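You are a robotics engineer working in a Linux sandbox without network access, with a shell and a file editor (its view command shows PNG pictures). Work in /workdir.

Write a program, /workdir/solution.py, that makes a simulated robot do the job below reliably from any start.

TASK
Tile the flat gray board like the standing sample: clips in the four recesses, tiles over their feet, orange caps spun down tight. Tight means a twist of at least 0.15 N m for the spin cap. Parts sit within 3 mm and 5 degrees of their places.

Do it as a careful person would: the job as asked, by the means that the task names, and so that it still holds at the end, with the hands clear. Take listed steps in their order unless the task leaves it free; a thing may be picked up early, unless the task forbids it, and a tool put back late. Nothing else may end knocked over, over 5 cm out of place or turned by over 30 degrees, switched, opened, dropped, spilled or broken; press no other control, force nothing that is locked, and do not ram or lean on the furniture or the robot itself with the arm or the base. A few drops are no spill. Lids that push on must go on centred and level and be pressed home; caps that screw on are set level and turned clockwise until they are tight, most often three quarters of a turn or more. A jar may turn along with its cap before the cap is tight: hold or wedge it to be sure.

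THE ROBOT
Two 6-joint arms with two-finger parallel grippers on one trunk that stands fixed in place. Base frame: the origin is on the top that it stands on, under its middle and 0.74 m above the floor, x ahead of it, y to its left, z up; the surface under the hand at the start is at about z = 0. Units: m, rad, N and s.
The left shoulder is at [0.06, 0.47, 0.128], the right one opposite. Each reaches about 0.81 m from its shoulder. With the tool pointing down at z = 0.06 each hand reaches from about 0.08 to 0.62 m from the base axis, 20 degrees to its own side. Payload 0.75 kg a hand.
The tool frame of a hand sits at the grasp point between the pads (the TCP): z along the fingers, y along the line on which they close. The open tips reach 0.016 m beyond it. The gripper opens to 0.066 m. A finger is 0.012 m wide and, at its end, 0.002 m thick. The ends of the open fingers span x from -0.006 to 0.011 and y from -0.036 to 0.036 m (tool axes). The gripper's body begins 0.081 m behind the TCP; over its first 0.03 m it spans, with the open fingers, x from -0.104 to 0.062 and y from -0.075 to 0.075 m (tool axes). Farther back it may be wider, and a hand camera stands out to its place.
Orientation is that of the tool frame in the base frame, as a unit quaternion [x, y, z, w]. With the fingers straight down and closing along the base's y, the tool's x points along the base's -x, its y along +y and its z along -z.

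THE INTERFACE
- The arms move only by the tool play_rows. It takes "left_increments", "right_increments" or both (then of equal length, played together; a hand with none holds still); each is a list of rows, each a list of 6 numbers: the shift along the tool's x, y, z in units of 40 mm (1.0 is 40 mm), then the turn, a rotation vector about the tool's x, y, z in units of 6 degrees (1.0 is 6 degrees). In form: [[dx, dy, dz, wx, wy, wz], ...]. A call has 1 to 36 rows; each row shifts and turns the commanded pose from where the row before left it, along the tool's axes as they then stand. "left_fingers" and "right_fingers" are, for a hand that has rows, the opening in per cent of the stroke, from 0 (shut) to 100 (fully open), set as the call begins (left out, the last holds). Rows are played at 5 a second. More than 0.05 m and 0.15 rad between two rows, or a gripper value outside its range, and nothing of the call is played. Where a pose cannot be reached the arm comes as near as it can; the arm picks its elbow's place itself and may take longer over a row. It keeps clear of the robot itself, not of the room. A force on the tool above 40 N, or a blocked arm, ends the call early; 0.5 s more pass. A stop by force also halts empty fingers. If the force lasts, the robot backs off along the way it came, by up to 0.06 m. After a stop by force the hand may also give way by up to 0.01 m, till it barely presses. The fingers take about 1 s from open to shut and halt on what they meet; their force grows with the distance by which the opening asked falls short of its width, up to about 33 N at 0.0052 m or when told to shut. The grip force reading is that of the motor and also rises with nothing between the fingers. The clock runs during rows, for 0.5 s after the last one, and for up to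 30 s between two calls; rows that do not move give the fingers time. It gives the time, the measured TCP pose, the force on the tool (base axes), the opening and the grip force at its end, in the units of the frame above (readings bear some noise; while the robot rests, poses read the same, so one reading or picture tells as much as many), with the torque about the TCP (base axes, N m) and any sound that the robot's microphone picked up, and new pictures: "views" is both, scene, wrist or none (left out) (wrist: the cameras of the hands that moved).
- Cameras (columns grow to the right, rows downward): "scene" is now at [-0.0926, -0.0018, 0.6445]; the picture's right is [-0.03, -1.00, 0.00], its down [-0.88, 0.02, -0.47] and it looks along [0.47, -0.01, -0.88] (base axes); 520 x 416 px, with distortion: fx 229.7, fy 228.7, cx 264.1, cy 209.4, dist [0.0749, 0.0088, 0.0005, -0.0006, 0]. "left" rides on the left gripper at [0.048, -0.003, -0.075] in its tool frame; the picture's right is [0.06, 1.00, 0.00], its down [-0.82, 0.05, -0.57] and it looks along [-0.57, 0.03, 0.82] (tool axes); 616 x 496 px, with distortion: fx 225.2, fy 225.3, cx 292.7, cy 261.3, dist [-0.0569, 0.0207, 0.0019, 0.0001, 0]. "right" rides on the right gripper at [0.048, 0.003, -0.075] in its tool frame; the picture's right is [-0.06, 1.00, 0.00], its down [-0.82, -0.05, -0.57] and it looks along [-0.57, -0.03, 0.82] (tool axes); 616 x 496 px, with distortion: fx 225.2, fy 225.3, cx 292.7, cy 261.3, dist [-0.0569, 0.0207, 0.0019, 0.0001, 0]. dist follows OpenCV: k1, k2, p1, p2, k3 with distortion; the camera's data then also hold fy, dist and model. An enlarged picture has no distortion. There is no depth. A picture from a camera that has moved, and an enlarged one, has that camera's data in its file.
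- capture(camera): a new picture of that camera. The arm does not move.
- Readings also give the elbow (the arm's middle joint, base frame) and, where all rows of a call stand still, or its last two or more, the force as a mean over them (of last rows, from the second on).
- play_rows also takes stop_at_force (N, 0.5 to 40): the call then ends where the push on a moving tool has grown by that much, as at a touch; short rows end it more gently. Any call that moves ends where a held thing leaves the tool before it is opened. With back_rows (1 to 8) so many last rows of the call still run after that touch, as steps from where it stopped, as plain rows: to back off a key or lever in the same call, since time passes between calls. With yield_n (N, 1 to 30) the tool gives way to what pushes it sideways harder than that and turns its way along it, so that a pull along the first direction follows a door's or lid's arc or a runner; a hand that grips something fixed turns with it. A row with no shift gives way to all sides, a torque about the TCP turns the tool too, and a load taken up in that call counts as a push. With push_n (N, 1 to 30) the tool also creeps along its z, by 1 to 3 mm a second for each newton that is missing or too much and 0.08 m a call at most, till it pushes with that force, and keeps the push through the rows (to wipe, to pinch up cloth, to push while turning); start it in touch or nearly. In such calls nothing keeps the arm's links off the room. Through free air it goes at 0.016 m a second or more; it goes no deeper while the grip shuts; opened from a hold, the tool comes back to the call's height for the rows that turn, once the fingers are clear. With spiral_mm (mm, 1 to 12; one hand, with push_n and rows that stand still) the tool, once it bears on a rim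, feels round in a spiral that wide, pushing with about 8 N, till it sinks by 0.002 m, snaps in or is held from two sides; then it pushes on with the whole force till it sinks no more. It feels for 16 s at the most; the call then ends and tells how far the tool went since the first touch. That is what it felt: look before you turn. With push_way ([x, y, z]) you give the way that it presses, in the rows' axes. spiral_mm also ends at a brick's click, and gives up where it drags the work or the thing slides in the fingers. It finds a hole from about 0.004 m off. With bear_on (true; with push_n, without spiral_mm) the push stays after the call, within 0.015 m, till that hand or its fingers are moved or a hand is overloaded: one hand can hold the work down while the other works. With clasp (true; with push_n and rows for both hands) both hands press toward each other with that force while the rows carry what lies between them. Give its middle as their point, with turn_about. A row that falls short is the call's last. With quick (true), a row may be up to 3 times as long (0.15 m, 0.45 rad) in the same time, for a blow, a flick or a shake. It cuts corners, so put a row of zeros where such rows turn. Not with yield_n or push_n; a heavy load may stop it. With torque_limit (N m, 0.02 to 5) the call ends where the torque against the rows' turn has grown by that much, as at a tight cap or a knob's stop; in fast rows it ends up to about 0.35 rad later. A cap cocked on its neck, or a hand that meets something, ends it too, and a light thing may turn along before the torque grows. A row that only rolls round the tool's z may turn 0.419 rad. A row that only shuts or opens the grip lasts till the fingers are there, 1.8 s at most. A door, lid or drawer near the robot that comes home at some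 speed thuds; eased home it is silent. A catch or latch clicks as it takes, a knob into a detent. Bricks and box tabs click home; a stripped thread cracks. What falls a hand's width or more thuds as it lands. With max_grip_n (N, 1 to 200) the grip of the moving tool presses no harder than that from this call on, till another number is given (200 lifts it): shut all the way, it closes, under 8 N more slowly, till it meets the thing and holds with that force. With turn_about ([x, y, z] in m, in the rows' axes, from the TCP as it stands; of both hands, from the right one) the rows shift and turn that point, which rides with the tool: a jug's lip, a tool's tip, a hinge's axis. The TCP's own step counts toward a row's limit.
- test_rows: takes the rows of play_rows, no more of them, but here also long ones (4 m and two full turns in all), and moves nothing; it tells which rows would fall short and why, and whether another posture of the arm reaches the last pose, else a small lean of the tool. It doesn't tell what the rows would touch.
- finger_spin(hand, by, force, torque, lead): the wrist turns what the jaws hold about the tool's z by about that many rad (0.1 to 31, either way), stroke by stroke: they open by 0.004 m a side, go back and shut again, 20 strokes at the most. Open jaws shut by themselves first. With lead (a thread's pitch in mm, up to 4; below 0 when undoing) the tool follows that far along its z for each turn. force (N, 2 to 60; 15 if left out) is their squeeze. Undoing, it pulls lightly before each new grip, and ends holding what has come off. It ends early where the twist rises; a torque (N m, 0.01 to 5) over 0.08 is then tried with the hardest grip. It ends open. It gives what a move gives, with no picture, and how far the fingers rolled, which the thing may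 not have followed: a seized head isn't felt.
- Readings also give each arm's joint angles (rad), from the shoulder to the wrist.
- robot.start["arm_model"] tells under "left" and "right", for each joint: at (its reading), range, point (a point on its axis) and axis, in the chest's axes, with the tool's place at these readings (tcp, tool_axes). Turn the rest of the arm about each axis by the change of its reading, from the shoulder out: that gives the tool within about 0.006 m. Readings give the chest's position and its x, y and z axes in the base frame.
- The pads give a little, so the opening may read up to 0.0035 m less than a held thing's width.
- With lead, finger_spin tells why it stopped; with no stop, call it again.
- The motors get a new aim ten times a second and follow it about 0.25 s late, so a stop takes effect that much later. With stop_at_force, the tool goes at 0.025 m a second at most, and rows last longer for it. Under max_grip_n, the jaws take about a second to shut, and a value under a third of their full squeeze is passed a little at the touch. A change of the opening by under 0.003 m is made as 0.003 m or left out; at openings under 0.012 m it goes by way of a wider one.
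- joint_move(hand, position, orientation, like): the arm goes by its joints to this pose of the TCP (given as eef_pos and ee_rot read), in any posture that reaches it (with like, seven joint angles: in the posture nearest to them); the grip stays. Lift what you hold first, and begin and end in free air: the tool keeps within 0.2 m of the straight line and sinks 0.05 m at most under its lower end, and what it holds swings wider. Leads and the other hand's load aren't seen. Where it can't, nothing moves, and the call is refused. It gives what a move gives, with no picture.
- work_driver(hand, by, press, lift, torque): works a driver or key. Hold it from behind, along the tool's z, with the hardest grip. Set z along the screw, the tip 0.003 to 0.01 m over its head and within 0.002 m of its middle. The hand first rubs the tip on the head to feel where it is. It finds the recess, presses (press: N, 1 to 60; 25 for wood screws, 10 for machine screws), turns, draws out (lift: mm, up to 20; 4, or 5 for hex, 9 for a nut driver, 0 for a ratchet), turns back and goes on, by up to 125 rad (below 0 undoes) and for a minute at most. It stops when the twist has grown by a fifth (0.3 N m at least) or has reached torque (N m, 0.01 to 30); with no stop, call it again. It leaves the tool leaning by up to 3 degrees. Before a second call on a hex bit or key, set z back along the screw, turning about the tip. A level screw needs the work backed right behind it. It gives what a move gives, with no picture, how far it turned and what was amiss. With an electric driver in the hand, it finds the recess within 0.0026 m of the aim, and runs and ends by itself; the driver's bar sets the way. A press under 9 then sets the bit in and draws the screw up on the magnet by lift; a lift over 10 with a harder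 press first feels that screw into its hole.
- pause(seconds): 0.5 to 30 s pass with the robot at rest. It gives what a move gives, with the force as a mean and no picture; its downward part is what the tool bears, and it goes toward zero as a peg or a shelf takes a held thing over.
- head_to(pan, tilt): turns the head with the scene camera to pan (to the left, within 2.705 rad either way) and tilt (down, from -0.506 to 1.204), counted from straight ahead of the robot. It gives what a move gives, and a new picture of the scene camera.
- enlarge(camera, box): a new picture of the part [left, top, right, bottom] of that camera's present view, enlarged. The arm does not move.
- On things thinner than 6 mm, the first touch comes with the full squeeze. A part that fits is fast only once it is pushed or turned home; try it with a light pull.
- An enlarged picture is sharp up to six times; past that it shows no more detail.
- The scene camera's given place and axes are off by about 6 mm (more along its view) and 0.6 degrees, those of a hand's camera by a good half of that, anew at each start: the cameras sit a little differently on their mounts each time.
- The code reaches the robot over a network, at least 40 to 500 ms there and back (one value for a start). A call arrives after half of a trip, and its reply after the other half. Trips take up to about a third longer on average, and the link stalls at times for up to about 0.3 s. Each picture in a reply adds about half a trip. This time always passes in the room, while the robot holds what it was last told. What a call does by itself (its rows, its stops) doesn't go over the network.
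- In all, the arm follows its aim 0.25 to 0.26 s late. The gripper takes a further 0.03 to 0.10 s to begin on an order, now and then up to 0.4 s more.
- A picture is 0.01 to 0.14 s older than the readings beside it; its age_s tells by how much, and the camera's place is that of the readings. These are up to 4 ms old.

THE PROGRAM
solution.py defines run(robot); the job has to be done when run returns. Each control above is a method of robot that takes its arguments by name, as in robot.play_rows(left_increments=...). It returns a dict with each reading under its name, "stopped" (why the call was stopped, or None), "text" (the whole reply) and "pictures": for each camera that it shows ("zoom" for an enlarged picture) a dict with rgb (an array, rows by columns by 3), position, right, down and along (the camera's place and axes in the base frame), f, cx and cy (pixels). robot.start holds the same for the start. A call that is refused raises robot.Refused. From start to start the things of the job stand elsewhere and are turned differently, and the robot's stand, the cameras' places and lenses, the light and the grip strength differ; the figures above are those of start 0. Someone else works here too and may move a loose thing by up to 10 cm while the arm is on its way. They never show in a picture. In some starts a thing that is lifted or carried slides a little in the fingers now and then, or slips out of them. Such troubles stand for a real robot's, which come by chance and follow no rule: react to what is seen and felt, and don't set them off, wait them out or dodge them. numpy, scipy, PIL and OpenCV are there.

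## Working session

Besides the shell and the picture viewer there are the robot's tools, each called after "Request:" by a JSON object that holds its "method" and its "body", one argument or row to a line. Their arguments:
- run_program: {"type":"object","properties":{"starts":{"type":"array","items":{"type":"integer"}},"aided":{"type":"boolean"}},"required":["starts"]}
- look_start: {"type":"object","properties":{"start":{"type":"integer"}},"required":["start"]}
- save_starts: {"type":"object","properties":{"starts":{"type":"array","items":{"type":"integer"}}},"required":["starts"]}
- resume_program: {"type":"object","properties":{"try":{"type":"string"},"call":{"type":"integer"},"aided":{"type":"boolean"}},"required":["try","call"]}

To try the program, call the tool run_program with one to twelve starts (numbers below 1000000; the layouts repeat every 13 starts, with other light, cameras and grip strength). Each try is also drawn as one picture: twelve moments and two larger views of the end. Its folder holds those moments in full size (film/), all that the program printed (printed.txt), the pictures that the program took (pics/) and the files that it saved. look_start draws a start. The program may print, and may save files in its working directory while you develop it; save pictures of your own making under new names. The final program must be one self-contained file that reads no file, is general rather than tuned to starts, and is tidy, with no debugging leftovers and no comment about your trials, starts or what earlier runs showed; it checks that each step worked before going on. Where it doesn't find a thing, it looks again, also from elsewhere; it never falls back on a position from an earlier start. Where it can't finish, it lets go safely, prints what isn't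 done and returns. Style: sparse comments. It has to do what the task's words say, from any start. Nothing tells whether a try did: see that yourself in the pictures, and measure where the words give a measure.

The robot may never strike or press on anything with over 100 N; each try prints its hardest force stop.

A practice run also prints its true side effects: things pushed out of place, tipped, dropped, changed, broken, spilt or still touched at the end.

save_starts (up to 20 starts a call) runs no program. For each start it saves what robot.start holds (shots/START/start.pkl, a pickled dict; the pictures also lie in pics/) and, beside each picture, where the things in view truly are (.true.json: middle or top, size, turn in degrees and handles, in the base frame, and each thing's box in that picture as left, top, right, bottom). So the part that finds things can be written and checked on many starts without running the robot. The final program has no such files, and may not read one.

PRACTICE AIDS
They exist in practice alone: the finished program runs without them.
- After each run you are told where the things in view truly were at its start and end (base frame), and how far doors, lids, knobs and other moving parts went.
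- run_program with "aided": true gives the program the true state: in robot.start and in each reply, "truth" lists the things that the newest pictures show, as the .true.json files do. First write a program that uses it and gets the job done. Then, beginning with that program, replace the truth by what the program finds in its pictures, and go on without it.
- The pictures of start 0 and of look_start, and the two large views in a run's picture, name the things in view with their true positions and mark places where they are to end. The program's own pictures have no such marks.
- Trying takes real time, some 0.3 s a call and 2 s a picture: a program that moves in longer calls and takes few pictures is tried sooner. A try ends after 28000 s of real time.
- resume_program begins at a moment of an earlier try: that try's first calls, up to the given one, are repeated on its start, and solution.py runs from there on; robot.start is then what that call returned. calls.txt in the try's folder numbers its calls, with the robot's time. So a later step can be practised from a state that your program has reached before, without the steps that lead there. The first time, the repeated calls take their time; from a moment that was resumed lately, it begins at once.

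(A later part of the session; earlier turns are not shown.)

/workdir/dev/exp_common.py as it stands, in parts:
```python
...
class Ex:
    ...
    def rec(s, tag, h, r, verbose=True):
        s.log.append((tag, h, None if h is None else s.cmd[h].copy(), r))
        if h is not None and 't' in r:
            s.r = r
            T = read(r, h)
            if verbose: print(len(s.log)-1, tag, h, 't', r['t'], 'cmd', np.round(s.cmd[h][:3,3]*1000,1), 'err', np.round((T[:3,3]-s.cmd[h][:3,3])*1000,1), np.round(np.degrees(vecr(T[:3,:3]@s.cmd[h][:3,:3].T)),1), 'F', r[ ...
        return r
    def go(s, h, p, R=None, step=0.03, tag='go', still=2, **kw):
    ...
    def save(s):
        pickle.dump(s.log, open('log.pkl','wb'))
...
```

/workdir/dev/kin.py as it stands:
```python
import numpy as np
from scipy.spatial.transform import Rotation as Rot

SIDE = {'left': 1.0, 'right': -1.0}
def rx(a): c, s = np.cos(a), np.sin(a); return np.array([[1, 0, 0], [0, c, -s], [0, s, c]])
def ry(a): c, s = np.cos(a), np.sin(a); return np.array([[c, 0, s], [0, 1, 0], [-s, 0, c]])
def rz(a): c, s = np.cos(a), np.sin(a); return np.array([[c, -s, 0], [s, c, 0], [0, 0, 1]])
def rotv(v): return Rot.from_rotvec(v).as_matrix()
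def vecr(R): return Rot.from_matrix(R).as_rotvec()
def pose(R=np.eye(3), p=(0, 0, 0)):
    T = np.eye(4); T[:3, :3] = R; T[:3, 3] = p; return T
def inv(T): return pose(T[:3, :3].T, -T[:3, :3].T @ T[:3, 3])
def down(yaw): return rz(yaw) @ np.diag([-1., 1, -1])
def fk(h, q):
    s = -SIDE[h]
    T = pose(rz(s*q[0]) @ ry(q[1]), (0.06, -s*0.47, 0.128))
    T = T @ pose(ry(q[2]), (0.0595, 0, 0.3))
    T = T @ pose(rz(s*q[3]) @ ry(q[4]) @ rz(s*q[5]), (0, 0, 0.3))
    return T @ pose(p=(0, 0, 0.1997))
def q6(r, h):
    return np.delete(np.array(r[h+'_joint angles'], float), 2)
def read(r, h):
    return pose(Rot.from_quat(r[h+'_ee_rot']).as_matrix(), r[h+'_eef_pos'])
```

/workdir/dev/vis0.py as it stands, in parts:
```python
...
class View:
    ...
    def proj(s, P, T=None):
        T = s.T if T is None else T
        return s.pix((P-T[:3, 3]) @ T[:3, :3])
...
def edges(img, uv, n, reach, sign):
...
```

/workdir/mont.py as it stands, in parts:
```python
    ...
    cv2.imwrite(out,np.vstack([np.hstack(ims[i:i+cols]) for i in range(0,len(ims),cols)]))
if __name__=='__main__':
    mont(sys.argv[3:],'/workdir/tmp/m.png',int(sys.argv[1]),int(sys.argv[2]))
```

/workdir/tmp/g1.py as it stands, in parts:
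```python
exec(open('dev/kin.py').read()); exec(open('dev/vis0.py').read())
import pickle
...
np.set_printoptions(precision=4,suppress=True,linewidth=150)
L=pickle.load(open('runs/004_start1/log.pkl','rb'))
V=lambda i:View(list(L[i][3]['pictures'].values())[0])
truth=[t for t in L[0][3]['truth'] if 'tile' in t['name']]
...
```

View /workdir/tmp/m.png

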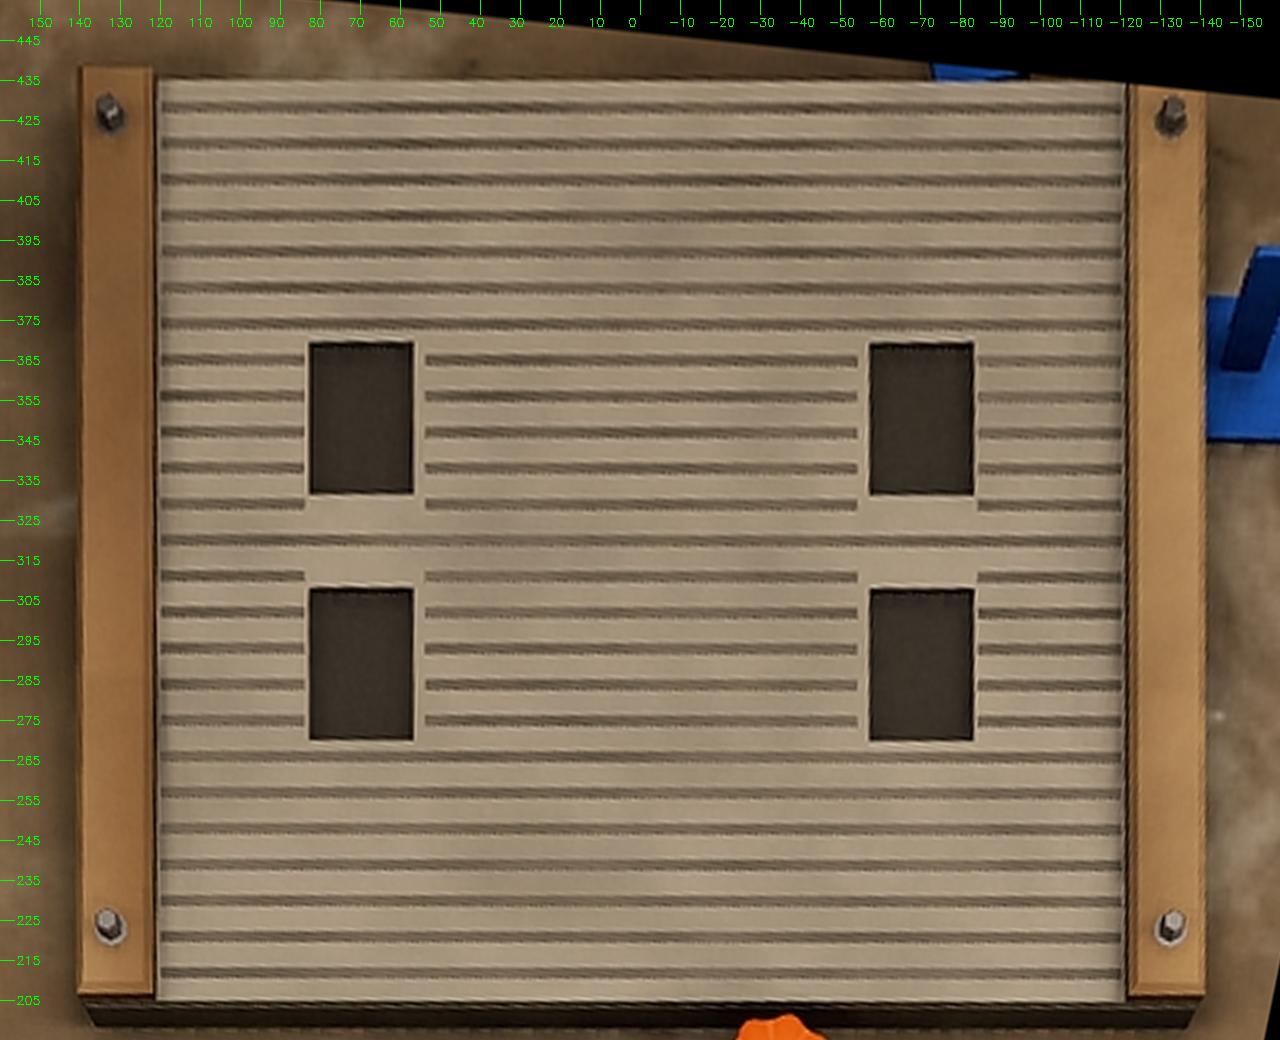

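```bash
cd /workdir; cat > tmp/g2.py <<'EOF'
exec(open('dev/kin.py').read()); exec(open('dev/vis0.py').read())
import pickle,itertools
from scipy.optimize import least_squares
np.set_printoptions(precision=2,suppress=True,linewidth=170)
def seg(a,b,N,step=0.004,m=0.002):
    a=np.array(a,float);b=np.array(b,float);l=np.linalg.norm(b-a);t=(b-a)/l
    u=np.linspace(m,l-m,max(2,int(l/step)))
    return np.hstack([a+u[:,None]*t,np.tile(t,(len(u),1)),np.tile(N,(len(u),1))])
def board(c):
    z=0.016;rec=[];st=[]
    for sx in (-1,1):
        for sy in (-1,1):
            x,y=sx*.031,sy*.07
            for s in (-1,1):
                rec.append(seg([x+s*.019,y-.013,z],[x+s*.019,y+.013,z],[s,0,0],.002));rec.append(seg([x-.019,y+s*.013,z],[x+.019,y+s*.013,z],[0,s,0],.002))
    for k in range(-12,13):
        for y0,y1 in ([(-.12,.12)] if k==0 or abs(k)>5 else [(-.12,-.085),(-.053,.053),(.085,.12)]):
            st.append(seg([k*.009,y0,z],[k*.009,y1,z],[1,0,0],.01,.004))
    o=np.r_[c,0,np.zeros(6)]
    return np.vstack(rec)+o,np.vstack(st)+o
def normals(v,M,T):
    P=M[:,:3];uv=v.proj(P,T);t=v.proj(P+M[:,3:6]*1e-4,T)-uv;t/=np.linalg.norm(t,axis=1)[:,None]
    n=np.column_stack([-t[:,1],t[:,0]]);s=((v.proj(P+M[:,6:9]*1e-4,T)-uv)*n).sum(1);n*=np.sign(s)[:,None]
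    return uv,n,abs(s)*10
def fit(v,c,T,dbg=None):
    rec,st=board(c);g=v.img.mean(2);lg=np.log(g+12)
    fing=cv2.dilate((cv2.GaussianBlur(g,(0,0),1)<17).astype(np.uint8),np.ones((9,9)))
    fing=cv2.dilate(cv2.morphologyEx((cv2.GaussianBlur(g,(0,0),1)<17).astype(np.uint8),cv2.MORPH_OPEN,np.ones((5,5))),np.ones((7,7)))
    def vis(uv,P,T):
        ok=(uv>6).all(1)&(uv<[v.w-6,v.h-6]).all(1)&(((P-T[:3,3])@T[:3,2])>0.03)
        i=np.clip(uv,0,[v.w-1,v.h-1]).astype(int);return ok&(fing[i[:,1],i[:,0]]==0)
    # coarse: rotation about tcp region + shift
    lb=cv2.GaussianBlur(lg,(0,0),1.5)
    def score(T):
        uv,n,s=normals(v,rec,T);ok=vis(uv,rec[:,:3],T)
        a=uv+n*3;b=uv-n*3
        d=map_coordinates(lb,a.T[::-1],order=1,mode='nearest')-map_coordinates(lb,b.T[::-1],order=1,mode='nearest')
        return (np.clip(d,-.5,.5)*ok).sum()
    best=max((T@pose(rotv([a,b,c_])) for a in np.radians(np.arange(-6,6.1,.75)) for b in np.radians(np.arange(-6,6.1,.75)) for c_ in np.radians([-4,0,4])),key=score)
    T=best
    for it,reach in enumerate((8,6,4,3,2,2,2)):
        uv,n,s=normals(v,rec,T);ok=vis(uv,rec[:,:3],T);d,gr=edges(g,uv,n,reach,1);ok&=gr>3
        P=[rec[ok,:3]];M=[(uv+n*d[:,None])[ok]];N=[n[ok]]
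        if it>2:
            a=st.copy();a[:,0]+=.00125;b=st.copy();b[:,0]-=.00125;b[:,6]=-1
            for m in (a,b):
                uv,n,s=normals(v,m,T);ok=vis(uv,m[:,:3],T)&(s>0.6);d,gr=edges(g,uv,n,2,1);ok&=gr>2
                P.append(m[ok,:3]);M.append((uv+n*d[:,None])[ok]);N.append(n[ok])
        nr=len(P[0]);P=np.vstack(P);M=np.vstack(M);N=np.vstack(N)
        f=lambda x:((v.proj(P,T@pose(rotv(x[:3]),x[3:]))-M)*N).sum(1)
        s=least_squares(f,np.zeros(6),loss='cauchy',f_scale=max(.4,reach/4));T=T@pose(rotv(s.x[:3]),s.x[3:])
    return T,np.median(abs(s.fun[:nr])),np.median(abs(s.fun[nr:])),nr,np.sqrt(np.diag(np.linalg.inv(s.jac.T@s.jac)))
if __name__=='__main__':
    L=pickle.load(open(sys.argv[1] if (sys:=__import__('sys')) and len(sys.argv)>1 else 'runs/004_start1/log.pkl','rb'));out=[]
    c=[0.32,float(sys.argv[2]) if len(sys.argv)>2 else 0.]
    for i,(tag,h,cmd,r) in enumerate(L):
        if h is None or h not in r.get('pictures',{}): continue
        v=View(r['pictures'][h]);Tr=read(r,h);X=inv(Tr)@v.T
        try: T,a,b,nr,sd=fit(v,c,v.T)
        except Exception as e: print(i,'fail');continue
        Tt=T@inv(X)
        print(i,h,cmd[:3,3]*1000,'yaw %4.0f'%np.degrees(np.arctan2(-cmd[1,0],-cmd[0,0])),'dp',(Tt[:3,3]-Tr[:3,3])*1000,'dr',np.degrees(vecr(Tt[:3,:3]@Tr[:3,:3].T)),'res %.2f %.2f %d'%(a,b,nr),'sd %.2f %.2f'%(np.degrees(sd[:3]).max(),sd[3:].max()*1000))
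        out.append((i,h,cmd,Tr,q6(r,h),X,T,a,b,nr,sd))
    pickle.dump(out,open(L and 'tmp/poses_%s.pkl'%(sys.argv[3] if len(sys.argv)>3 else '1'),'wb'))
EOF
time python3 tmp/g2.py
```

```text
9 left [325. 100. 140.] yaw   -0 dp [ 0.25  3.63 -2.45] dr [ 1.19 -0.08 -0.1 ] res 0.18 0.14 248 sd 0.12 0.46
10 left [325. 100. 140.] yaw  -45 dp [ 0.98  4.33 -2.27] dr [ 1.24 -0.12 -0.03] res 0.17 0.16 151 sd 0.11 0.42
11 left [325. 100. 140.] yaw  -90 dp [ 1.68  4.08 -2.71] dr [ 1.21 -0.12 -0.01] res 0.15 0.17 248 sd 0.11 0.49
12 left [325.  80.  80.] yaw  -90 dp [ 1.47  3.6  -2.55] dr [ 1.21 -0.13 -0.14] res 0.18 0.14 224 sd 0.06 0.23
13 left [356.  80.  45.] yaw  -90 dp [ 1.14  3.41 -2.7 ] dr [ 1.2  -0.04 -0.24] res 0.21 0.16 207 sd 0.05 0.14
14 left [294.  80.  45.] yaw  -90 dp [ 1.6   3.3  -2.63] dr [ 1.15 -0.16 -0.3 ] res 0.20 0.16 176 sd 0.04 0.13
15 left [294.  80.  80.] yaw -135 dp [ 2.41  3.33 -2.57] dr [ 1.17 -0.2  -0.29] res 0.18 0.20 143 sd 0.06 0.18
16 left [325.  40.  80.] yaw  -90 dp [ 1.41  3.76 -2.6 ] dr [ 1.15 -0.22 -0.07] res 0.22 0.15 199 sd 0.06 0.20
17 left [325.   0.  80.] yaw  -90 dp [ 1.74  4.09 -2.2 ] dr [ 1.16 -0.24  0.04] res 0.28 0.16 237 sd 0.07 0.20
18 left [250.   0.  80.] yaw  -90 dp [ 1.91  3.69 -1.91] dr [ 1.11 -0.39 -0.09] res 0.25 0.17 150 sd 0.08 0.24
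19 left [200.   0.  80.] yaw   -0 dp [ 0.7   3.06 -1.94] dr [ 1.06 -0.54 -0.17] res 0.17 0.22 202 sd 0.18 0.69
20 left [200. 200. 100.] yaw  -45 dp [ 1.48  3.6  -2.49] dr [ 1.19 -0.35 -0.26] res 0.12 0.23 240 sd 0.17 0.91
21 left [325. 250. 100.] yaw  -90 dp [ 1.48  3.47 -3.28] dr [ 1.26  0.19 -0.28] res 0.09 0.25 248 sd 0.11 0.51
22 left [450. 250. 120.] yaw -110 dp [ 1.14  3.04 -3.82] dr [ 1.34  0.46 -0.12] res 0.11 0.29 248 sd 0.19 1.11
23 left [325. 100. 140.] yaw  -90 dp [ 1.76  4.04 -2.51] dr [ 1.25 -0.16 -0.02] res 0.14 0.17 248 sd 0.11 0.50
24 left [325. 100. 140.] yaw   -0 dp [ 0.53  3.81 -2.49] dr [ 1.2  -0.07 -0.1 ] res 0.18 0.14 248 sd 0.12 0.45
25 left [325. 100. 140.] yaw   90 dp [ 1.02  2.49 -2.46] dr [ 1.19 -0.12 -0.04] res 0.17 0.12 124 sd 0.19 0.55
26 left [325.  80.  80.] yaw   90 dp [ 0.86  1.88 -2.52] dr [ 1.16 -0.13 -0.16] res 0.21 0.18 124 sd 0.12 0.29
27 left [325.  80.  80.] yaw   -0 dp [ 0.52  2.94 -2.33] dr [ 1.16 -0.01 -0.23] res 0.23 0.18 210 sd 0.10 0.29
28 left [325.  80.  80.] yaw  -90 dp [ 1.59  3.54 -2.66] dr [ 1.2  -0.14 -0.16] res 0.22 0.15 224 sd 0.06 0.22
31 left [328.  80.  80.] yaw  -90 dp [ 1.58  3.41 -2.73] dr [ 1.21 -0.15 -0.16] res 0.17 0.15 216 sd 0.06 0.22
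34 left [331.  80.  80.] yaw  -90 dp [ 1.65  3.54 -2.57] dr [ 1.21 -0.12 -0.15] res 0.18 0.14 211 sd 0.06 0.22
37 left [328.  80.  80.] yaw  -90 dp [ 1.64  3.59 -2.63] dr [ 1.2  -0.11 -0.15] res 0.19 0.14 214 sd 0.06 0.22
40 left [325.  80.  80.] yaw  -90 dp [ 1.64  3.73 -2.65] dr [ 1.18 -0.14 -0.17] res 0.16 0.14 205 sd 0.06 0.21
43 left [325.  83.  80.] yaw  -90 dp [ 1.44  3.63 -2.72] dr [ 1.21 -0.13 -0.18] res 0.17 0.14 203 sd 0.06 0.20
46 left [325.  86.  80.] yaw  -90 dp [ 1.45  3.56 -2.51] dr [ 1.18 -0.13 -0.19] res 0.18 0.15 203 sd 0.06 0.20
49 left [325.  83.  80.] yaw  -90 dp [ 1.44  3.57 -2.46] dr [ 1.18 -0.12 -0.19] res 0.18 0.14 198 sd 0.06 0.20
52 left [325.  80.  80.] yaw  -90 dp [ 1.54  3.56 -2.77] dr [ 1.19 -0.13 -0.18] res 0.19 0.14 207 sd 0.06 0.21
55 left [325.  80.  77.] yaw  -90 dp [ 1.54  3.52 -2.78] dr [ 1.19 -0.13 -0.18] res 0.20 0.15 206 sd 0.06 0.21
58 left [325.  80.  74.] yaw  -90 dp [ 1.45  3.43 -2.62] dr [ 1.19 -0.14 -0.18] res 0.16 0.15 208 sd 0.06 0.21
60 left [325.  80.  74.] yaw  -90 dp [ 1.39  3.46 -2.6 ] dr [ 1.17 -0.15 -0.18] res 0.17 0.15 190 sd 0.07 0.24
62 left [325.  80.  74.] yaw  -90 dp [ 1.44  3.43 -2.64] dr [ 1.21 -0.16 -0.18] res 0.21 0.17 103 sd 0.11 0.29
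65 right [ 325. -100.  140.] yaw   -0 dp [-1.35 -4.87 -1.71] dr [ 0.79  1.56 -0.44] res 0.17 0.14 248 sd 0.13 0.47
66 right [ 325. -100.  140.] yaw   45 dp [ 0.09 -3.95 -2.01] dr [ 0.95  1.48 -0.44] res 0.20 0.22 168 sd 0.12 0.48
67 right [ 325. -100.  140.] yaw   90 dp [ 0.67 -2.29 -1.99] dr [ 1.13  1.56 -0.38] res 0.19 0.28 248 sd 0.13 0.59
68 right [325. -80.  80.] yaw   90 dp [ 1.13 -2.39 -1.86] dr [ 1.06  1.5  -0.6 ] res 0.24 0.19 245 sd 0.07 0.23
69 right [356. -80.  45.] yaw   90 dp [ 1.58 -2.14 -1.89] dr [ 1.11  1.46 -0.72] res 0.29 0.16 212 sd 0.05 0.13
70 right [294. -80.  45.] yaw   90 dp [ 1.21 -2.56 -1.96] dr [ 0.88  1.46 -0.89] res 0.26 0.18 190 sd 0.04 0.12
71 right [294. -80.  80.] yaw  135 dp [ 0.12 -1.02 -1.51] dr [ 0.96  1.63 -0.73] res 0.23 0.21 138 sd 0.08 0.20
72 right [325. -40.  80.] yaw   90 dp [ 1.26 -3.01 -1.57] dr [ 0.98  1.58 -0.49] res 0.24 0.15 248 sd 0.05 0.18
73 right [325.  -0.  80.] yaw   90 dp [ 1.47 -2.99 -1.47] dr [ 0.98  1.61 -0.28] res 0.22 0.13 248 sd 0.07 0.19
74 right [250.  -0.  80.] yaw   90 dp [ 1.6  -3.11 -1.4 ] dr [ 0.69  1.65 -0.5 ] res 0.23 0.14 168 sd 0.09 0.25
75 right [200.  -0.  80.] yaw   -0 dp [-0.56 -6.06 -2.02] dr [ 0.2   1.44 -0.6 ] res 0.12 0.26 209 sd 0.17 0.60
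76 right [ 200. -200.  100.] yaw   45 dp [-0.86 -4.08 -2.58] dr [ 0.59  1.23 -0.94] res 0.17 0.39 248 sd 0.20 1.02
77 right [ 325. -250.  100.] yaw   90 dp [ 0.46 -1.   -2.46] dr [ 1.43  1.22 -0.83] res 0.22 0.41 248 sd 0.17 0.74
78 right [ 450. -250.  120.] yaw  110 dp [ 0.97  0.11 -2.34] dr [ 1.79  1.28 -0.54] res 0.18 0.45 248 sd 0.24 1.52
79 right [ 325. -100.  140.] yaw   90 dp [ 0.67 -2.26 -1.95] dr [ 1.15  1.54 -0.37] res 0.19 0.29 248 sd 0.13 0.60
80 right [ 325. -100.  140.] yaw   -0 dp [-1.56 -5.06 -1.59] dr [ 0.79  1.57 -0.42] res 0.18 0.14 248 sd 0.13 0.48
81 right [ 325. -100.  140.] yaw  -90 dp [-3.81 -2.93 -1.75] dr [ 0.82  1.94 -0.35] res 0.18 0.12 124 sd 0.19 0.54
82 right [325. -80.  80.] yaw  -90 dp [-3.81 -2.97 -1.71] dr [ 0.76  1.9  -0.62] res 0.20 0.13 124 sd 0.12 0.29
83 right [325. -80.  80.] yaw   -0 dp [-1.16 -5.18 -1.77] dr [ 0.75  1.58 -0.66] res 0.16 0.15 177 sd 0.09 0.27
84 right [325. -80.  80.] yaw   90 dp [ 1.15 -2.43 -1.79] dr [ 1.04  1.51 -0.62] res 0.24 0.18 244 sd 0.06 0.22
87 right [328. -80.  80.] yaw   90 dp [ 1.13 -2.63 -1.95] dr [ 1.04  1.5  -0.62] res 0.22 0.18 244 sd 0.06 0.22
90 right [331. -80.  80.] yaw   90 dp [ 1.27 -2.37 -1.69] dr [ 1.06  1.51 -0.63] res 0.21 0.18 243 sd 0.06 0.22
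93 right [328. -80.  80.] yaw   90 dp [ 1.25 -2.41 -1.76] dr [ 1.06  1.51 -0.63] res 0.22 0.18 243 sd 0.06 0.22
96 right [325. -80.  80.] yaw   90 dp [ 1.14 -2.58 -2.02] dr [ 1.05  1.51 -0.63] res 0.22 0.18 243 sd 0.06 0.22
99 right [325. -77.  80.] yaw   90 dp [ 1.17 -2.47 -1.78] dr [ 1.05  1.52 -0.62] res 0.22 0.18 243 sd 0.06 0.22
102 right [325. -74.  80.] yaw   90 dp [ 1.12 -2.3  -1.88] dr [ 1.05  1.53 -0.61] res 0.22 0.18 246 sd 0.06 0.21
105 right [325. -77.  80.] yaw   90 dp [ 1.19 -2.3  -1.83] dr [ 1.05  1.52 -0.61] res 0.23 0.18 245 sd 0.06 0.22
108 right [325. -80.  80.] yaw   90 dp [ 1.11 -2.36 -1.64] dr [ 1.05  1.52 -0.63] res 0.22 0.18 245 sd 0.06 0.21
111 right [325. -80.  77.] yaw   90 dp [ 0.97 -2.53 -1.99] dr [ 1.02  1.49 -0.65] res 0.24 0.18 238 sd 0.06 0.21
114 right [325. -80.  74.] yaw   90 dp [ 1.21 -2.42 -1.83] dr [ 1.04  1.52 -0.64] res 0.23 0.18 243 sd 0.06 0.20
116 right [325. -80.  74.] yaw   90 dp [ 1.21 -2.6  -1.96] dr [ 1.07  1.5  -0.65] res 0.19 0.15 218 sd 0.07 0.22
118 right [325. -80.  74.] yaw   90 dp [ 1.22 -2.55 -2.04] dr [ 1.04  1.49 -0.65] res 0.22 0.13 108 sd 0.15 0.37
real	0m13.525s
user	0m13.577s
sys	0m0.128s
```

```bash
cd /workdir; cat > tmp/g3.py <<'EOF'
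exec(open('dev/kin.py').read())
import pickle,sys
from scipy.optimize import least_squares
np.set_printoptions(precision=2,suppress=True,linewidth=170)
O=pickle.load(open(sys.argv[1] if len(sys.argv)>1 else 'tmp/poses_1.pkl','rb'))
for h in SIDE:
    D=[o for o in O if o[1]==h and o[7]<0.5 and o[8]<0.5]
    print(h,len(D),'read-fk',np.std([(inv(fk(h,o[4]))@o[3])[:3,3] for o in D],0)*1000,np.mean([(inv(fk(h,o[4]))@o[3])[:3,3] for o in D],0)*1000,np.mean([np.degrees(vecr((inv(fk(h,o[4]))@o[3])[:3,:3])) for o in D],0))
    print(' X',np.mean([o[5][:3,3] for o in D],0)*1000,np.std([o[5][:3,3] for o in D],0)*1000,np.std([np.degrees(vecr(o[5][:3,:3])) for o in D],0))
    def model(x,o):
        q=o[4];a=q[1]+q[2]
        r1=0.0595*np.cos(q[1])+0.3*np.sin(q[1]);r2=0.3*np.sin(a)
        dq=x[:6]+np.array([0,x[18]*(r1*1.3+r2)/.5,x[19]*r2/.3,0,0,0])
        return pose(rotv(x[6:9]),x[9:12])@fk(h,q+dq)@inv(fk(h,q))@o[3]@pose(rotv(x[12:15]),x[15:18])@o[5]
    def res(x):
        out=[]
        for o in D:
            A=model(x,o)@inv(o[5]);B=o[6]@inv(o[5])
            out.append(np.r_[(A[:3,3]-B[:3,3])*1000,np.degrees(vecr(A[:3,:3]@B[:3,:3].T))])
        return np.array(out)
    for name,sd in (('all',np.r_[[.03]*6,[.01]*3,[.005]*3,[.006]*3,[.003]*3,.02,.02]),('nobase',np.r_[[.03]*6,[1e-6]*3,[1e-6]*3,[.006]*3,[.003]*3,.02,.02]),('nobase nosag',np.r_[[.03]*6,[1e-6]*3,[1e-6]*3,[.006]*3,[.003]*3,1e-6,1e-6])):
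        s=least_squares(lambda x:np.r_[(res(x*sd)/[.2,.2,.2,.04,.04,.04]).ravel(),x],np.zeros(20));x=s.x*sd
        r=res(x);print(name,'rms',r.std(0),'max',abs(r).max(0))
        print('  dq',np.degrees(x[:6]),'base',np.degrees(x[6:9]),x[9:12]*1000,'cam',np.degrees(x[12:15]),x[15:18]*1000,'sag',np.degrees(x[18:]))
EOF
python3 tmp/g3.py
```

```text
left 32 read-fk [0.24 0.28 0.26] [-0.04 -0.02 -0.01] [ 0.   -0.05 -0.02]
 X [ 47.14  -2.75 -74.49] [0.55 0.55 0.13] [0.07 0.06 0.04]
all rms [0.16 0.12 0.14 0.03 0.04 0.03] max [0.49 0.31 0.39 0.08 0.13 0.07]
  dq [ 0.23 -0.08 -0.3  -1.08  1.42  0.41] base [-0.07  0.28 -0.07] [ 0.48  0.24 -1.88] cam [-0.01  0.02 -0.04] [0.89 0.36 2.36] sag [ 0.01 -0.24]
nobase rms [0.24 0.21 0.28 0.04 0.05 0.03] max [0.71 0.61 1.15 0.17 0.16 0.08]
  dq [ 0.04  0.49 -0.73 -0.83  1.29  0.08] base [-0.  0. -0.] [0. 0. 0.] cam [ 0.01  0.02 -0.03] [0.79 0.46 3.99] sag [-0.27  0.14]
nobase nosag rms [0.26 0.2  0.33 0.04 0.04 0.03] max [0.79 0.63 1.27 0.18 0.12 0.08]
  dq [ 0.03  0.14 -0.73 -0.82  1.48  0.06] base [-0.  0. -0.] [0. 0. 0.] cam [ 0.01  0.02 -0.04] [0.78 0.44 5.18] sag [-0. -0.]
right 32 read-fk [0.27 0.3  0.32] [-0.09  0.08  0.05] [-0.02 -0.03  0.06]
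 X [ 47.58   2.37 -75.22] [0.35 0.53 0.15] [0.06 0.07 0.06]
all rms [0.13 0.14 0.16 0.03 0.05 0.02] max [0.43 0.39 0.43 0.12 0.15 0.06]
  dq [-0.57  0.16  0.11  1.86  0.39 -0.37] base [ 0.44 -0.18  0.06] [ 1.32 -1.62  2.52] cam [ 0.17 -0.17 -0.05] [-0.24 -2.41  2.68] sag [ 0.03 -0.01]
nobase rms [0.41 0.24 0.2  0.03 0.08 0.03] max [1.35 0.64 0.44 0.11 0.25 0.07]
  dq [-0.84 -0.49  0.23  1.95  0.16 -0.65] base [0. 0. 0.] [ 0. -0.  0.] cam [ 0.16 -0.2  -0.14] [-0.16 -2.54  2.78] sag [0.04 0.33]
nobase nosag rms [0.42 0.25 0.2  0.03 0.08 0.03] max [1.31 0.65 0.47 0.11 0.24 0.07]
  dq [-0.84 -0.44  0.54  1.95  0.16 -0.67] base [0. 0. 0.] [ 0. -0.  0.] cam [ 0.16 -0.2  -0.12] [-0.16 -2.55  2.74] sag [0. 0.]
```

```bash
cd /workdir; cat >> dev/kin.py <<'EOF'
L1, A1 = np.hypot(0.0595, 0.3), np.arctan2(0.0595, 0.3)
def ik(h, T):
    s = -SIDE[h]
    w = T[:3, 3]-0.1997*T[:3, 2]-(0.06, -s*0.47, 0.128)
    a = np.arctan2(w[1], w[0]); d = np.linalg.norm(w)
    c = (d*d-L1*L1-0.09)/(0.6*L1)
    if abs(c) > 1: return None
    e = np.arccos(c)
    q2 = np.arctan2(np.hypot(w[0], w[1]), w[2])-np.arctan2(0.3*np.sin(e), L1+0.3*c)-A1
    q3 = e+A1
    M = (rz(a) @ ry(q2+q3)).T @ T[:3, :3]
    return np.array([s*a, q2, q3, s*np.arctan2(M[1, 2], M[0, 2]), np.arccos(np.clip(M[2, 2], -1, 1)), s*np.arctan2(M[2, 1], -M[2, 0])])
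EOF
cat > tmp/g4.py <<'EOF'
exec(open('dev/kin.py').read()); exec(open('dev/vis0.py').read())
import pickle
np.set_printoptions(precision=1,suppress=True,linewidth=170,sign=' ')
L=pickle.load(open('runs/004_start1/log.pkl','rb'))
prev={h:q6(L[0][3],h) for h in SIDE}
for i,(tag,h,cmd,r) in enumerate(L):
    if h is None: continue
    q=q6(r,h);qt=ik(h,read(r,h))
    if h=='left' or i<85: print(i,h[0],'move',np.round((q-prev[h])*1000).astype(int),'lag',(ik(h,cmd)-q)*1000,'tcp-q',(qt-q)*1000)
    prev[h]=q
for h in SIDE:
    A=[(read(r,h),View(r['pictures'][h]).T,fk(h,q6(r,h))) for tag,hh,cmd,r in L if hh==h and h in r['pictures']]
    for nm,k in (('tcp',0),('fk',2)):
        M=np.vstack([np.hstack([a[k][:3,:3],np.eye(3)]) for a in A]);b=np.concatenate([a[1][:3,3]-a[k][:3,3] for a in A])
        x=np.linalg.lstsq(M,b,rcond=None)[0];print(h,nm,x*1000,np.std(M@x-b)*1000)
EOF
python3 tmp/g4.py | cut -c1-150
```

```text
1 l move [-897 -757  909   14 -165 -888] lag [  9.9  -8.8   0.3 -14.    4.1   7.9] tcp-q [-0.  -0.  -0.9  0.2 -0.4  0.7]
2 r move [-632 -235  434    8 -199 -627] lag [  4.8 -11.9   0.8 -10.   -1.3   4.8] tcp-q [-1.7 -0.8  0.5  1.  -0.3  0.8]
9 l move [ 887  555 -346   -9 -217  881] lag [  3.3  12.7 -11.4  -5.    2.3   7.3] tcp-q [-0.2 -0.2  2.   0.2 -1.9  0.9]
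10 l move [   0    1   -1   -2    0 -776] lag [  3.3  11.7 -10.4  -3.    2.3  -2.1] tcp-q [ 1.3  0.1  1.4 -0.6 -1.7  1.4]
11 l move [   2    4   -2   -5    0 -784] lag [ 1.3  7.7 -8.4  2.   2.3 -3.5] tcp-q [-0.7 -0.6 -0.3 -0.7 -1.1  0.6]
12 l move [  24  103   28   -1 -139   18] lag [ 2.   9.9  2.1  3.  -2.4  3.2] tcp-q [-0.7 -0.6  0.2  0.7 -1.8  1.2]
13 l move [-49  99 -32   1 -54 -46] lag [ -1.4  11.2 -12.6   2.   -2.   -3.2] tcp-q [-1.1 -1.5  2.3  0.2 -2.   0.6]
14 l move [108 -85 173  -1 -76 105] lag [ -0.6 -13.4   1.9   3.   -4.    0.6] tcp-q [-1.1  0.  -0.2  0.3 -0.2 -1.6]
15 l move [   0  -46  -38   -2   88 -777] lag [ -0.6 -12.3 -12.6   5.    5.5  -7.8] tcp-q [ 0.1  0.4 -1.3 -0.1  1.   2.2]
16 l move [ -12  152 -294    3  122  763] lag [-0.5  7.1 -5.   2.  -1.5  2.7] tcp-q [ 0.3 -1.6  3.5 -0.5 -2.8  1.3]
17 l move [  37  142 -251    0  110   38] lag [ 1.4  6.4 -4.3  2.  -2.5  3.6] tcp-q [ 0.4  1.1 -0.   0.1 -1.  -0. ]
18 l move [ 131 -107  227   -3  -96  131] lag [ -0.4 -21.    7.    5.  -10.4   1.8] tcp-q [-0.   1.1 -2.9  1.7  0.5  0.1]
19 l move [  91  -61  105    3  -51 1665] lag [  3.3 -19.9   4.7   2.   -2.2   2.3] tcp-q [-0.7  0.7 -2.3 -1.4  2.   1.2]
20 l move [-185 -620  796   -3 -190 -963] lag [-0.6 -2.7  1.7  5.  -2.4 -9. ] tcp-q [ 0.8  0.8 -0.7 -0.1  0.5  0.5]
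21 l move [ -405   109  -135    12    16 -1203] lag [  4.9  11.7 -11.1  -7.    6.    9.1] tcp-q [-1.3 -1.4  1.4  2.7 -0.6 -1.2]
22 l move [-178  298 -487    2  188 -525] lag [  3.6  12.7 -15.4  -9.   10.3   5.7] tcp-q [-0.6  0.6 -0.2  1.1  0.8 -0.1]
23 l move [438  12 -90  -7  80 784] lag [  1.3  11.7 -10.4  -2.    4.3   6.5] tcp-q [ 0.1 -0.5  2.3 -1.  -2.4  2.3]
24 l move [   0    6   -6    1    2 1572] lag [ 1.3  5.7 -4.4 -3.   2.3  5.3] tcp-q [ 0.  -1.4  1.5  0.6 -1.4  1.4]
25 l move [   0    0    0    0   -2 1569] lag [ 1.3  5.7 -4.4 -3.   4.3  7.1] tcp-q [ 0.  -0.3 -0.5  0.4  1.8  2.4]
26 l move [  22   97   35    0 -143   26] lag [ 4.  13.9 -0.9 -3.   3.6  5.8] tcp-q [ 1.1  0.8 -0.9 -1.6  2.3 -0.4]
27 l move [    0     4     2    -1     2 -1565] lag [ 4.   9.9 -2.9 -2.   1.6 -0. ] tcp-q [ 1.4 -0.8  0.7 -2.5 -1.3  1.5]
28 l move [    0     2    -2    -2     4 -1569] lag [ 4.   7.9 -0.9 -0.  -2.4 -1.8] tcp-q [ 0.8 -0.4  1.2  1.3 -0.5  0.3]
29 l move [ 0  5 -3  0  3  0] lag [ 2.2  4.7 -1.  -0.  -4.2 -3.6] tcp-q [ 0.9 -0.8 -0.6  1.7 -1.4  0.3]
30 l move [ 0  0  0  0  0 -4] lag [ 0.5  6.6 -4.1 -0.  -3.  -1.3] tcp-q [-0.2 -0.4 -1.2  1.7 -1.1  0.4]
31 l move [-1  3 -6  0  2 -1] lag [-0.3  5.5 -1.2 -0.  -3.7 -2.1] tcp-q [-0.9 -1.4  1.9  1.7 -2.2 -0.4]
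32 l move [-2  0 -1  0  2 -2] lag [-0.   7.4 -3.3 -0.  -4.5 -1.8] tcp-q [-0.3  0.2  0.6  1.7 -3.5  0.2]
33 l move [-2  2 -2  0  0  0] lag [ 0.3  7.3 -4.4 -0.  -3.3 -3.5] tcp-q [ 0.9 -1.1  2.1  1.7 -3.7 -0.6]
34 l move [ 0  5 -7  0  3 -2] lag [-1.5  4.2 -0.6 -0.  -5.  -3.3] tcp-q [-0.3 -0.5 -0.1 -0.  -0.8  0.8]
35 l move [ 0  0 -2  0  0  0] lag [ 0.3  2.3  4.6 -0.  -6.3 -1.5] tcp-q [-0.3 -0.1  1.1 -0.  -0.5  0.7]
36 l move [ 0  0  0  0  0  0] lag [ 2.   0.4  7.7 -0.  -7.5  0.2] tcp-q [-1.1  0.9 -0.1  2.4  1.4 -0.8]
37 l move [ 0  0  2  0  0  0] lag [ 3.7 -1.5  8.8 -0.  -8.7  1.9] tcp-q [-1.1  0.5 -1.2  2.4  0.9 -0.8]
38 l move [ 2  0 10  0 -9  2] lag [ 3.5 -3.4  1.9 -0.  -1.   1.7] tcp-q [-0.5 -1.   1.4  0.4 -0.9  0.4]
39 l move [ 2  0  2  0 -1  2] lag [ 3.2 -5.3  3.  -0.  -1.2  1.4] tcp-q [-0.2 -0.3  0.7  0.4 -1.9  0.7]
40 l move [ 1  0  4  0  0  3] lag [ 4.  -7.1  2.1 -0.  -2.4  0.2] tcp-q [-0.1 -1.1  0.9  0.8 -3.3 -1.3]
41 l move [ 0 -1  3  0 -2  0] lag [ 2.8 -8.9  3.6 -0.  -2.2 -1. ] tcp-q [-0.1  1.2 -1.1  1.6  0.3 -1.6]
42 l move [ 0  0  5  0 -2  0] lag [  1.6 -11.6   3.1  -0.   -1.9  -2.2] tcp-q [-0.6 -0.5  0.3  1.9 -0.4 -2.1]
43 l move [ 0  0  4  0 -2  0] lag [  0.4 -14.3   3.6  -0.   -1.7  -3.4] tcp-q [ 0.3 -0.4 -0.3  0.3  0.5 -0.8]
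44 l move [ 0 -2  7  0 -3  0] lag [ -0.8 -15.    1.   -0.   -0.4  -4.6] tcp-q [ 0.2 -0.5  0.8  0.3 -2.5 -0.8]
45 l move [ 0 -2  0  0  0 -2] lag [ -2.  -15.7   5.5  -0.   -2.1  -3.8] tcp-q [ 0.6  0.   1.  -0.1 -3.2  1.7]
46 l move [-1 -2  5  0 -2 -1] lag [ -2.3 -16.4   4.9  -0.   -1.9  -4.1] tcp-q [-0.8  0.8 -0.9  0.6  0.8  0.1]
47 l move [ 0  0  0  0  0  0] lag [ -1.  -13.7   0.5  -0.   -0.1  -2.8] tcp-q [-0.7 -0.8  1.5  0.2 -1.9  0.2]
48 l move [ 0 -1  0  0  0  0] lag [  0.2 -10.   -4.   -0.    1.6  -1.6] tcp-q [-0.7 -0.1  1.1  0.2 -1.3  0.2]
49 l move [ 0  0  0  0  0  0] lag [ 1.4 -7.3 -8.4 -0.   3.3 -0.4] tcp-q [-0.6 -1.1  2.1 -0.1 -3.2  0.4]
50 l move [ 0  0 -2  0  0  0] lag [  2.6  -4.6 -10.9  -0.    5.1   0.8] tcp-q [-0.3 -0.8  1.8 -0.5 -3.2  0.9]
51 l move [ 0  0 -7  0  2  1] lag [ 3.8 -1.9 -8.4 -0.   4.8  1. ] tcp-q [-0.4 -1.2  1.   0.8 -1.3 -0.6]
52 l move [ 1  0 -3  0  0  2] lag [ 4.   0.9 -9.9 -0.   6.6  0.2] tcp-q [ 0.1 -1.   1.2  0.4 -0.7 -1. ]
53 l move [ 0  0  0  0  2  0] lag [ 4.   1.9 -8.1 -0.   1.8  0.2] tcp-q [ 0.2 -1.   0.3  0.4 -1.7 -0.9]
54 l move [ 0  0  0  0 -2  0] lag [ 4.   3.  -6.4 -0.   1.   0.2] tcp-q [ 0.3 -2.   1.5 -0.  -1.9 -0.7]
55 l move [ 0  0 -2  0  0  0] lag [ 4.   4.1 -2.7 -0.  -1.8  0.2] tcp-q [ 0.5 -1.4  2.6 -0.  -1.5 -0.4]
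56 l move [ 0  0  0  0 -2  0] lag [ 4.   5.2 -1.  -0.  -2.6  0.2] tcp-q [ 0.4 -0.7  0.6 -0.4 -0.3 -0.4]
57 l move [ 0  0  2  0 -5  0] lag [ 4.   6.3 -1.3 -0.  -0.4  0.2] tcp-q [ 0.3 -1.3  0.3  0.9 -0.7 -1. ]
58 l move [ 0  0  0  0 -4  0] lag [ 4.   7.4  0.4 -0.   0.8  0.2] tcp-q [ 0.4 -0.9  1.2  0.5  0.1 -0.7]
60 l move [ 0  0  0  0  2  0] lag [ 4.   7.4  0.4 -0.  -1.2  0.2] tcp-q [ 0.6  0.9 -0.4  0.9 -0.1 -0.7]
62 l move [ 0  1  0  0  0  0] lag [ 4.   6.4  0.4 -0.  -1.2  0.2] tcp-q [ 0.6 -0.4  0.7  0.9 -1.  -0.6]
64 l move [-813 -666  312   16  377  752] lag [ 13.7  -4.1 -14.1 -16.    0.8  15.7] tcp-q [ 0.7  1.3 -1.6 -1.   0.8  1.3]
65 r move [ 719  539 -333  -10 -215  717] lag [-1.7  0.7  0.6  0.  -4.7  0.3] tcp-q [ 1.5 -0.4 -0.4 -1.2 -1.   1.7]
66 r move [   0    0    0    0    0 -780] lag [-1.7  0.7  0.6  0.  -4.7 -5.1] tcp-q [ 0.9 -0.6 -0.4  0.  -2.4  1.4]
67 r move [   0    0   -2    0   -3 -785] lag [-1.7  0.7  2.6  0.  -1.7 -5.5] tcp-q [ 1.  -0.6  2.3 -0.3 -2.1  3. ]
68 r move [  21  101   32    0 -142   19] lag [ 2.   4.9  9.1  0.  -3.4  0.2] tcp-q [-0.4 -1.3  1.9  0.1 -0.2  0.6]
69 r move [-49 101 -39  -3 -49 -44] lag [-1.4  4.2  1.4  3.  -8.  -8.2] tcp-q [ 1.5  1.   0.6 -0.6  0.6  1.6]
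70 r move [110 -82 178   0 -78 105] lag [ -2.6 -23.4  10.9   3.   -8.   -4.4] tcp-q [-0.4 -0.6  0.7 -0.7 -1.1  2.2]
71 r move [   0  -49  -36   -2   85 -785] lag [ -2.6 -19.3  -5.6   5.    4.5  -4.8] tcp-q [-0.5  1.4 -0.9  1.6  0.9 -1.1]
72 r move [ -10  152 -297    2  130  771] lag [ -4.5   0.1   5.    3.  -10.5  -2.3] tcp-q [-0.6  0.4  0.6 -0.  -1.7 -0.6]
73 r move [  36  142 -251    0  106   35] lag [-1.6 -0.6  5.7  3.  -7.5  1.6] tcp-q [ 0.1  0.9 -0.7 -0.3  0.4  0.9]
74 r move [ 131 -103  225   -2  -99  131] lag [ -3.4 -32.   19.    5.  -12.4  -0.2] tcp-q [ 0.3  0.7 -0.5  0.7  0.1  1.7]
75 r move [  93  -61  108   -2  -48 1663] lag [ -1.7 -30.9  13.7   7.   -7.2   2.3] tcp-q [-0.6 -0.7 -0.6 -0.1 -0.1 -0.7]
76 r move [-187 -620  799    5 -195 -967] lag [ -3.6 -13.7   7.7   2.   -2.4  -5. ] tcp-q [ 0.   0.  -0.1 -0.2 -1.4  1. ]
77 r move [ -398   101  -136     0    24 -1179] lag [ -5.1   8.7  -4.1   2.   -2.  -10.9] tcp-q [ 0.5  0.4  0.4 -0.  -0.5  1.2]
78 r move [-183  302 -490    5  191 -540] lag [-1.4  5.7 -5.4 -3.  -0.7  0.7] tcp-q [ 0.9  0.1  0.9  0.7  0.4  3. ]
79 r move [434  16 -96  -5  82 782] lag [ 0.3  0.7  5.6  2.  -8.7  3.5] tcp-q [ 0.3  0.7 -1.4  2.3  0.3  0.6]
80 r move [   0    0    0    0   -4 1573] lag [ 0.3  0.7  5.6  2.  -4.7  1.3] tcp-q [ 0.7  0.5 -0.4  0.4  0.4 -0.1]
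81 r move [   0    2    0    0   -3 1569] lag [ 0.3 -1.3  5.6  2.  -1.7  3.1] tcp-q [ 1.2 -1.5  0.6 -0.7 -0.1  1.6]
82 r move [  23   99   33    0 -142   26] lag [ 2.   4.9 11.1  2.  -3.4  1.8] tcp-q [ 0.6  1.7 -1.8  0.   2.8  1. ]
83 r move [    2     4     3     0     0 -1564] lag [-0.   0.9  8.1  2.  -3.4 -5. ] tcp-q [-1.  -0.6  0.8 -0.9 -1.3  0.9]
84 r move [    0     1     0    -3     0 -1569] lag [-0.  -0.1  8.1  5.  -3.4 -6.8] tcp-q [ 0.4 -0.9  1.4 -0.3 -1.   0.9]
left tcp [ 47.9  -2.9 -71.6   0.4  -1.    2.9] 0.15583002656522524
left fk [ 48.   -2.9 -82.    0.4  -1.   -7.6] 0.2330253174720687
right tcp [ 48.    2.9 -72.5   0.8   0.4   2.7] 0.15573855607385248
right fk [ 48.    2.9 -75.8   0.7   0.5  -0.6] 0.2607413946745902
```

```bash
cd /workdir; cat > dev/e3.py <<'EOF'
def run(robot):
    e = Ex(robot)
    e.go('right', [0.35,-0.4,0.25], down(0))
    h='left'
    e.go(h, [0.33,0.08,0.08], down(D(-90)))
    def goq(q, tag, still=0):
        T = fk(h, q); return e.go(h, T[:3,3], T[:3,:3], tag=tag, still=still)
    q0 = ik(h, e.cmd[h])
    for j, st in ((0,.001),(1,.002),(2,.002),(3,.002),(4,.002)):
        q = q0.copy()
        for d in [1]*12+[-1]*24+[1]*24+[-1]*12:
            q[j] += d*st; goq(q, 'j%d'%j)
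    rng = np.random.default_rng(0)
    for k in range(6):
        p = np.array([0.33,0.08,0.07])+rng.uniform(-.03,.03,3)*[1,1,.3]
        e.go(h, p, down(D(-90)), tag='A%d'%k)
        for i in range(10):
            err = p-np.array(e.r[h+'_eef_pos'])
            e.go(h, e.cmd[h][:3,3]+err*0.8, tag='A%d'%k, still=0)
        e.log.append(('target',None,p,{}))
    e.save()
EOF
cat dev/kin.py dev/exp_common.py dev/e3.py | sed 's/if verbose:/if False:/' > solution.py
```

```text
(no output)
```

Request:
{"method": "run_program", "body": {
  "starts": [1]
}}

```text
start 1: the program ran to its end; ended at 373 s after 428 calls; force stops 0; side effects: none; picture: runs/005_start1/film.png
truly, at the start (base frame, m): red half tile middle [0.376, -0.382, 0.005], turned -105.0 degrees; yellow half tile middle [0.202, -0.225, 0.005], turned 10.0 degrees; white long tile middle [0.114, 0.221, 0.005], turned -115.0 degrees; white long tile middle [0.521, 0.301, 0.005], turned -118.0 degrees; leveling clip middle [0.373, -0.153, 0.022], turned -91.0 degrees; leveling clip middle [0.463, -0.083, 0.022], turned 103.0 degrees; leveling clip middle [0.317, -0.199, 0.022], turned 124.0 degrees; leveling clip middle [0.41, -0.199, 0.022], turned 118.0 degrees; spin cap middle [0.563, -0.229, 0.013], turned -165.0 degrees; spin cap middle [0.183, -0.034, 0.013], turned -14.0 degrees; spin cap middle [0.42, -0.262, 0.013], turned 47.0 degrees; spin cap middle [0.456, -0.481, 0.013], turned 101.0 degrees; green half tile middle [0.255, -0.315, 0.005], turned 0.0 degrees; grey long tile middle [0.325, 0.31, 0.005], turned -90.0 degrees
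truly, at the end (base frame, m): red half tile middle [0.376, -0.382, 0.005], turned -105.0 degrees; yellow half tile middle [0.202, -0.225, 0.005], turned 10.0 degrees; white long tile middle [0.114, 0.221, 0.005], turned -115.0 degrees; white long tile middle [0.521, 0.301, 0.005], turned -118.0 degrees; leveling clip middle [0.373, -0.153, 0.022], turned -91.0 degrees; leveling clip middle [0.463, -0.083, 0.022], turned 103.0 degrees; leveling clip middle [0.317, -0.199, 0.022], turned 124.0 degrees; leveling clip middle [0.41, -0.199, 0.022], turned 118.0 degrees; spin cap middle [0.563, -0.229, 0.013], turned -165.0 degrees; spin cap middle [0.183, -0.034, 0.013], turned -14.0 degrees; spin cap middle [0.42, -0.262, 0.013], turned 47.0 degrees; spin cap middle [0.456, -0.481, 0.013], turned 101.0 degrees; grey long tile middle [0.325, 0.31, 0.005], turned -90.0 degrees; green half tile middle [0.255, -0.315, 0.005], turned 0.0 degrees
```

```bash
cd /workdir; cat > plot.py <<'EOF'
import cv2,numpy as np
COL=[(255,0,0),(0,160,0),(0,0,255),(200,0,200),(0,160,200),(90,90,90)]
def panel(series,w=400,h=300,title='',dots=True):
    im=np.full((h,w,3),255,np.uint8)
    X=np.concatenate([s[0] for s in series]);Y=np.concatenate([s[1] for s in series])
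    x0,x1,y0,y1=X.min(),X.max()+1e-9,Y.min(),Y.max()+1e-9
    f=lambda x,y:(int(35+(x-x0)/(x1-x0)*(w-45)),int(h-20-(y-y0)/(y1-y0)*(h-40)))
    def ticks(a,b):
        s=10**np.floor(np.log10((b-a)/3));s*=5 if (b-a)/s>15 else 2 if (b-a)/s>8 else 1
        return np.arange(np.ceil(a/s)*s,b,s)
    for t in ticks(y0,y1): cv2.line(im,f(x0,t),f(x1,t),(225,225,225));cv2.putText(im,'%g'%round(t,5),(0,f(x0,t)[1]+4),0,.35,(0,0,0))
    for t in ticks(x0,x1): cv2.line(im,f(t,y0),f(t,y1),(225,225,225));cv2.putText(im,'%g'%round(t,5),(f(t,y0)[0]-8,h-5),0,.35,(0,0,0))
    for k,(x,y) in enumerate(series):
        p=[f(a,b) for a,b in zip(x,y)]
        cv2.polylines(im,[np.array(p)],False,COL[k%6],1,cv2.LINE_AA)
        if dots:
            for q in p: cv2.circle(im,q,2,COL[k%6],-1)
    cv2.putText(im,title,(40,12),0,.45,(0,0,0));return im
def grid(ps,cols,out='/workdir/tmp/m.png'):
    ps=list(ps)
    while len(ps)%cols: ps.append(ps[0]*0+255)
    cv2.imwrite(out,np.vstack([np.hstack(ps[i:i+cols]) for i in range(0,len(ps),cols)]))
EOF
cat > tmp/g5.py <<'EOF'
exec(open('dev/kin.py').read())
import pickle,sys;sys.path.insert(0,'.')
from plot import *
L=pickle.load(open('runs/005_start1/log.pkl','rb'));h='left';ps=[]
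for j in range(5):
    D=[l for l in L if l[0]=='j%d'%j]
    qc=np.array([ik(h,l[2]) for l in D]);q=np.array([q6(l[3],h) for l in D]);qt=np.array([ik(h,read(l[3],h)) for l in D]);m=qc.mean(0)
    ps.append(panel([((qc-m)[:,j]*1000,(q-m)[:,j]*1000),((qc-m)[:,j]*1000,(qt-m)[:,j]*1000)],title='joint %d'%j))
    print(j,np.ptp(q,axis=0))
for k in range(6):
    D=[l for l in L if l[0]=='A%d'%k];p=D[0][2][:3,3]
    E=np.array([np.array(l[3][h+'_eef_pos'])-p for l in D])*1000
    ps.append(panel([(np.arange(len(E)),E[:,i]) for i in range(3)],title='A%d'%k))
grid(ps,4)
EOF
python3 tmp/g5.py
```

```text
0 [0.018 0.007 0.002 0.002 0.003 0.005]
1 [0.004 0.023 0.004 0.005 0.01  0.005]
2 [0.    0.007 0.04  0.005 0.014 0.002]
3 [0.    0.002 0.002 0.042 0.007 0.009]
4 [0.    0.    0.005 0.012 0.04  0.004]
```

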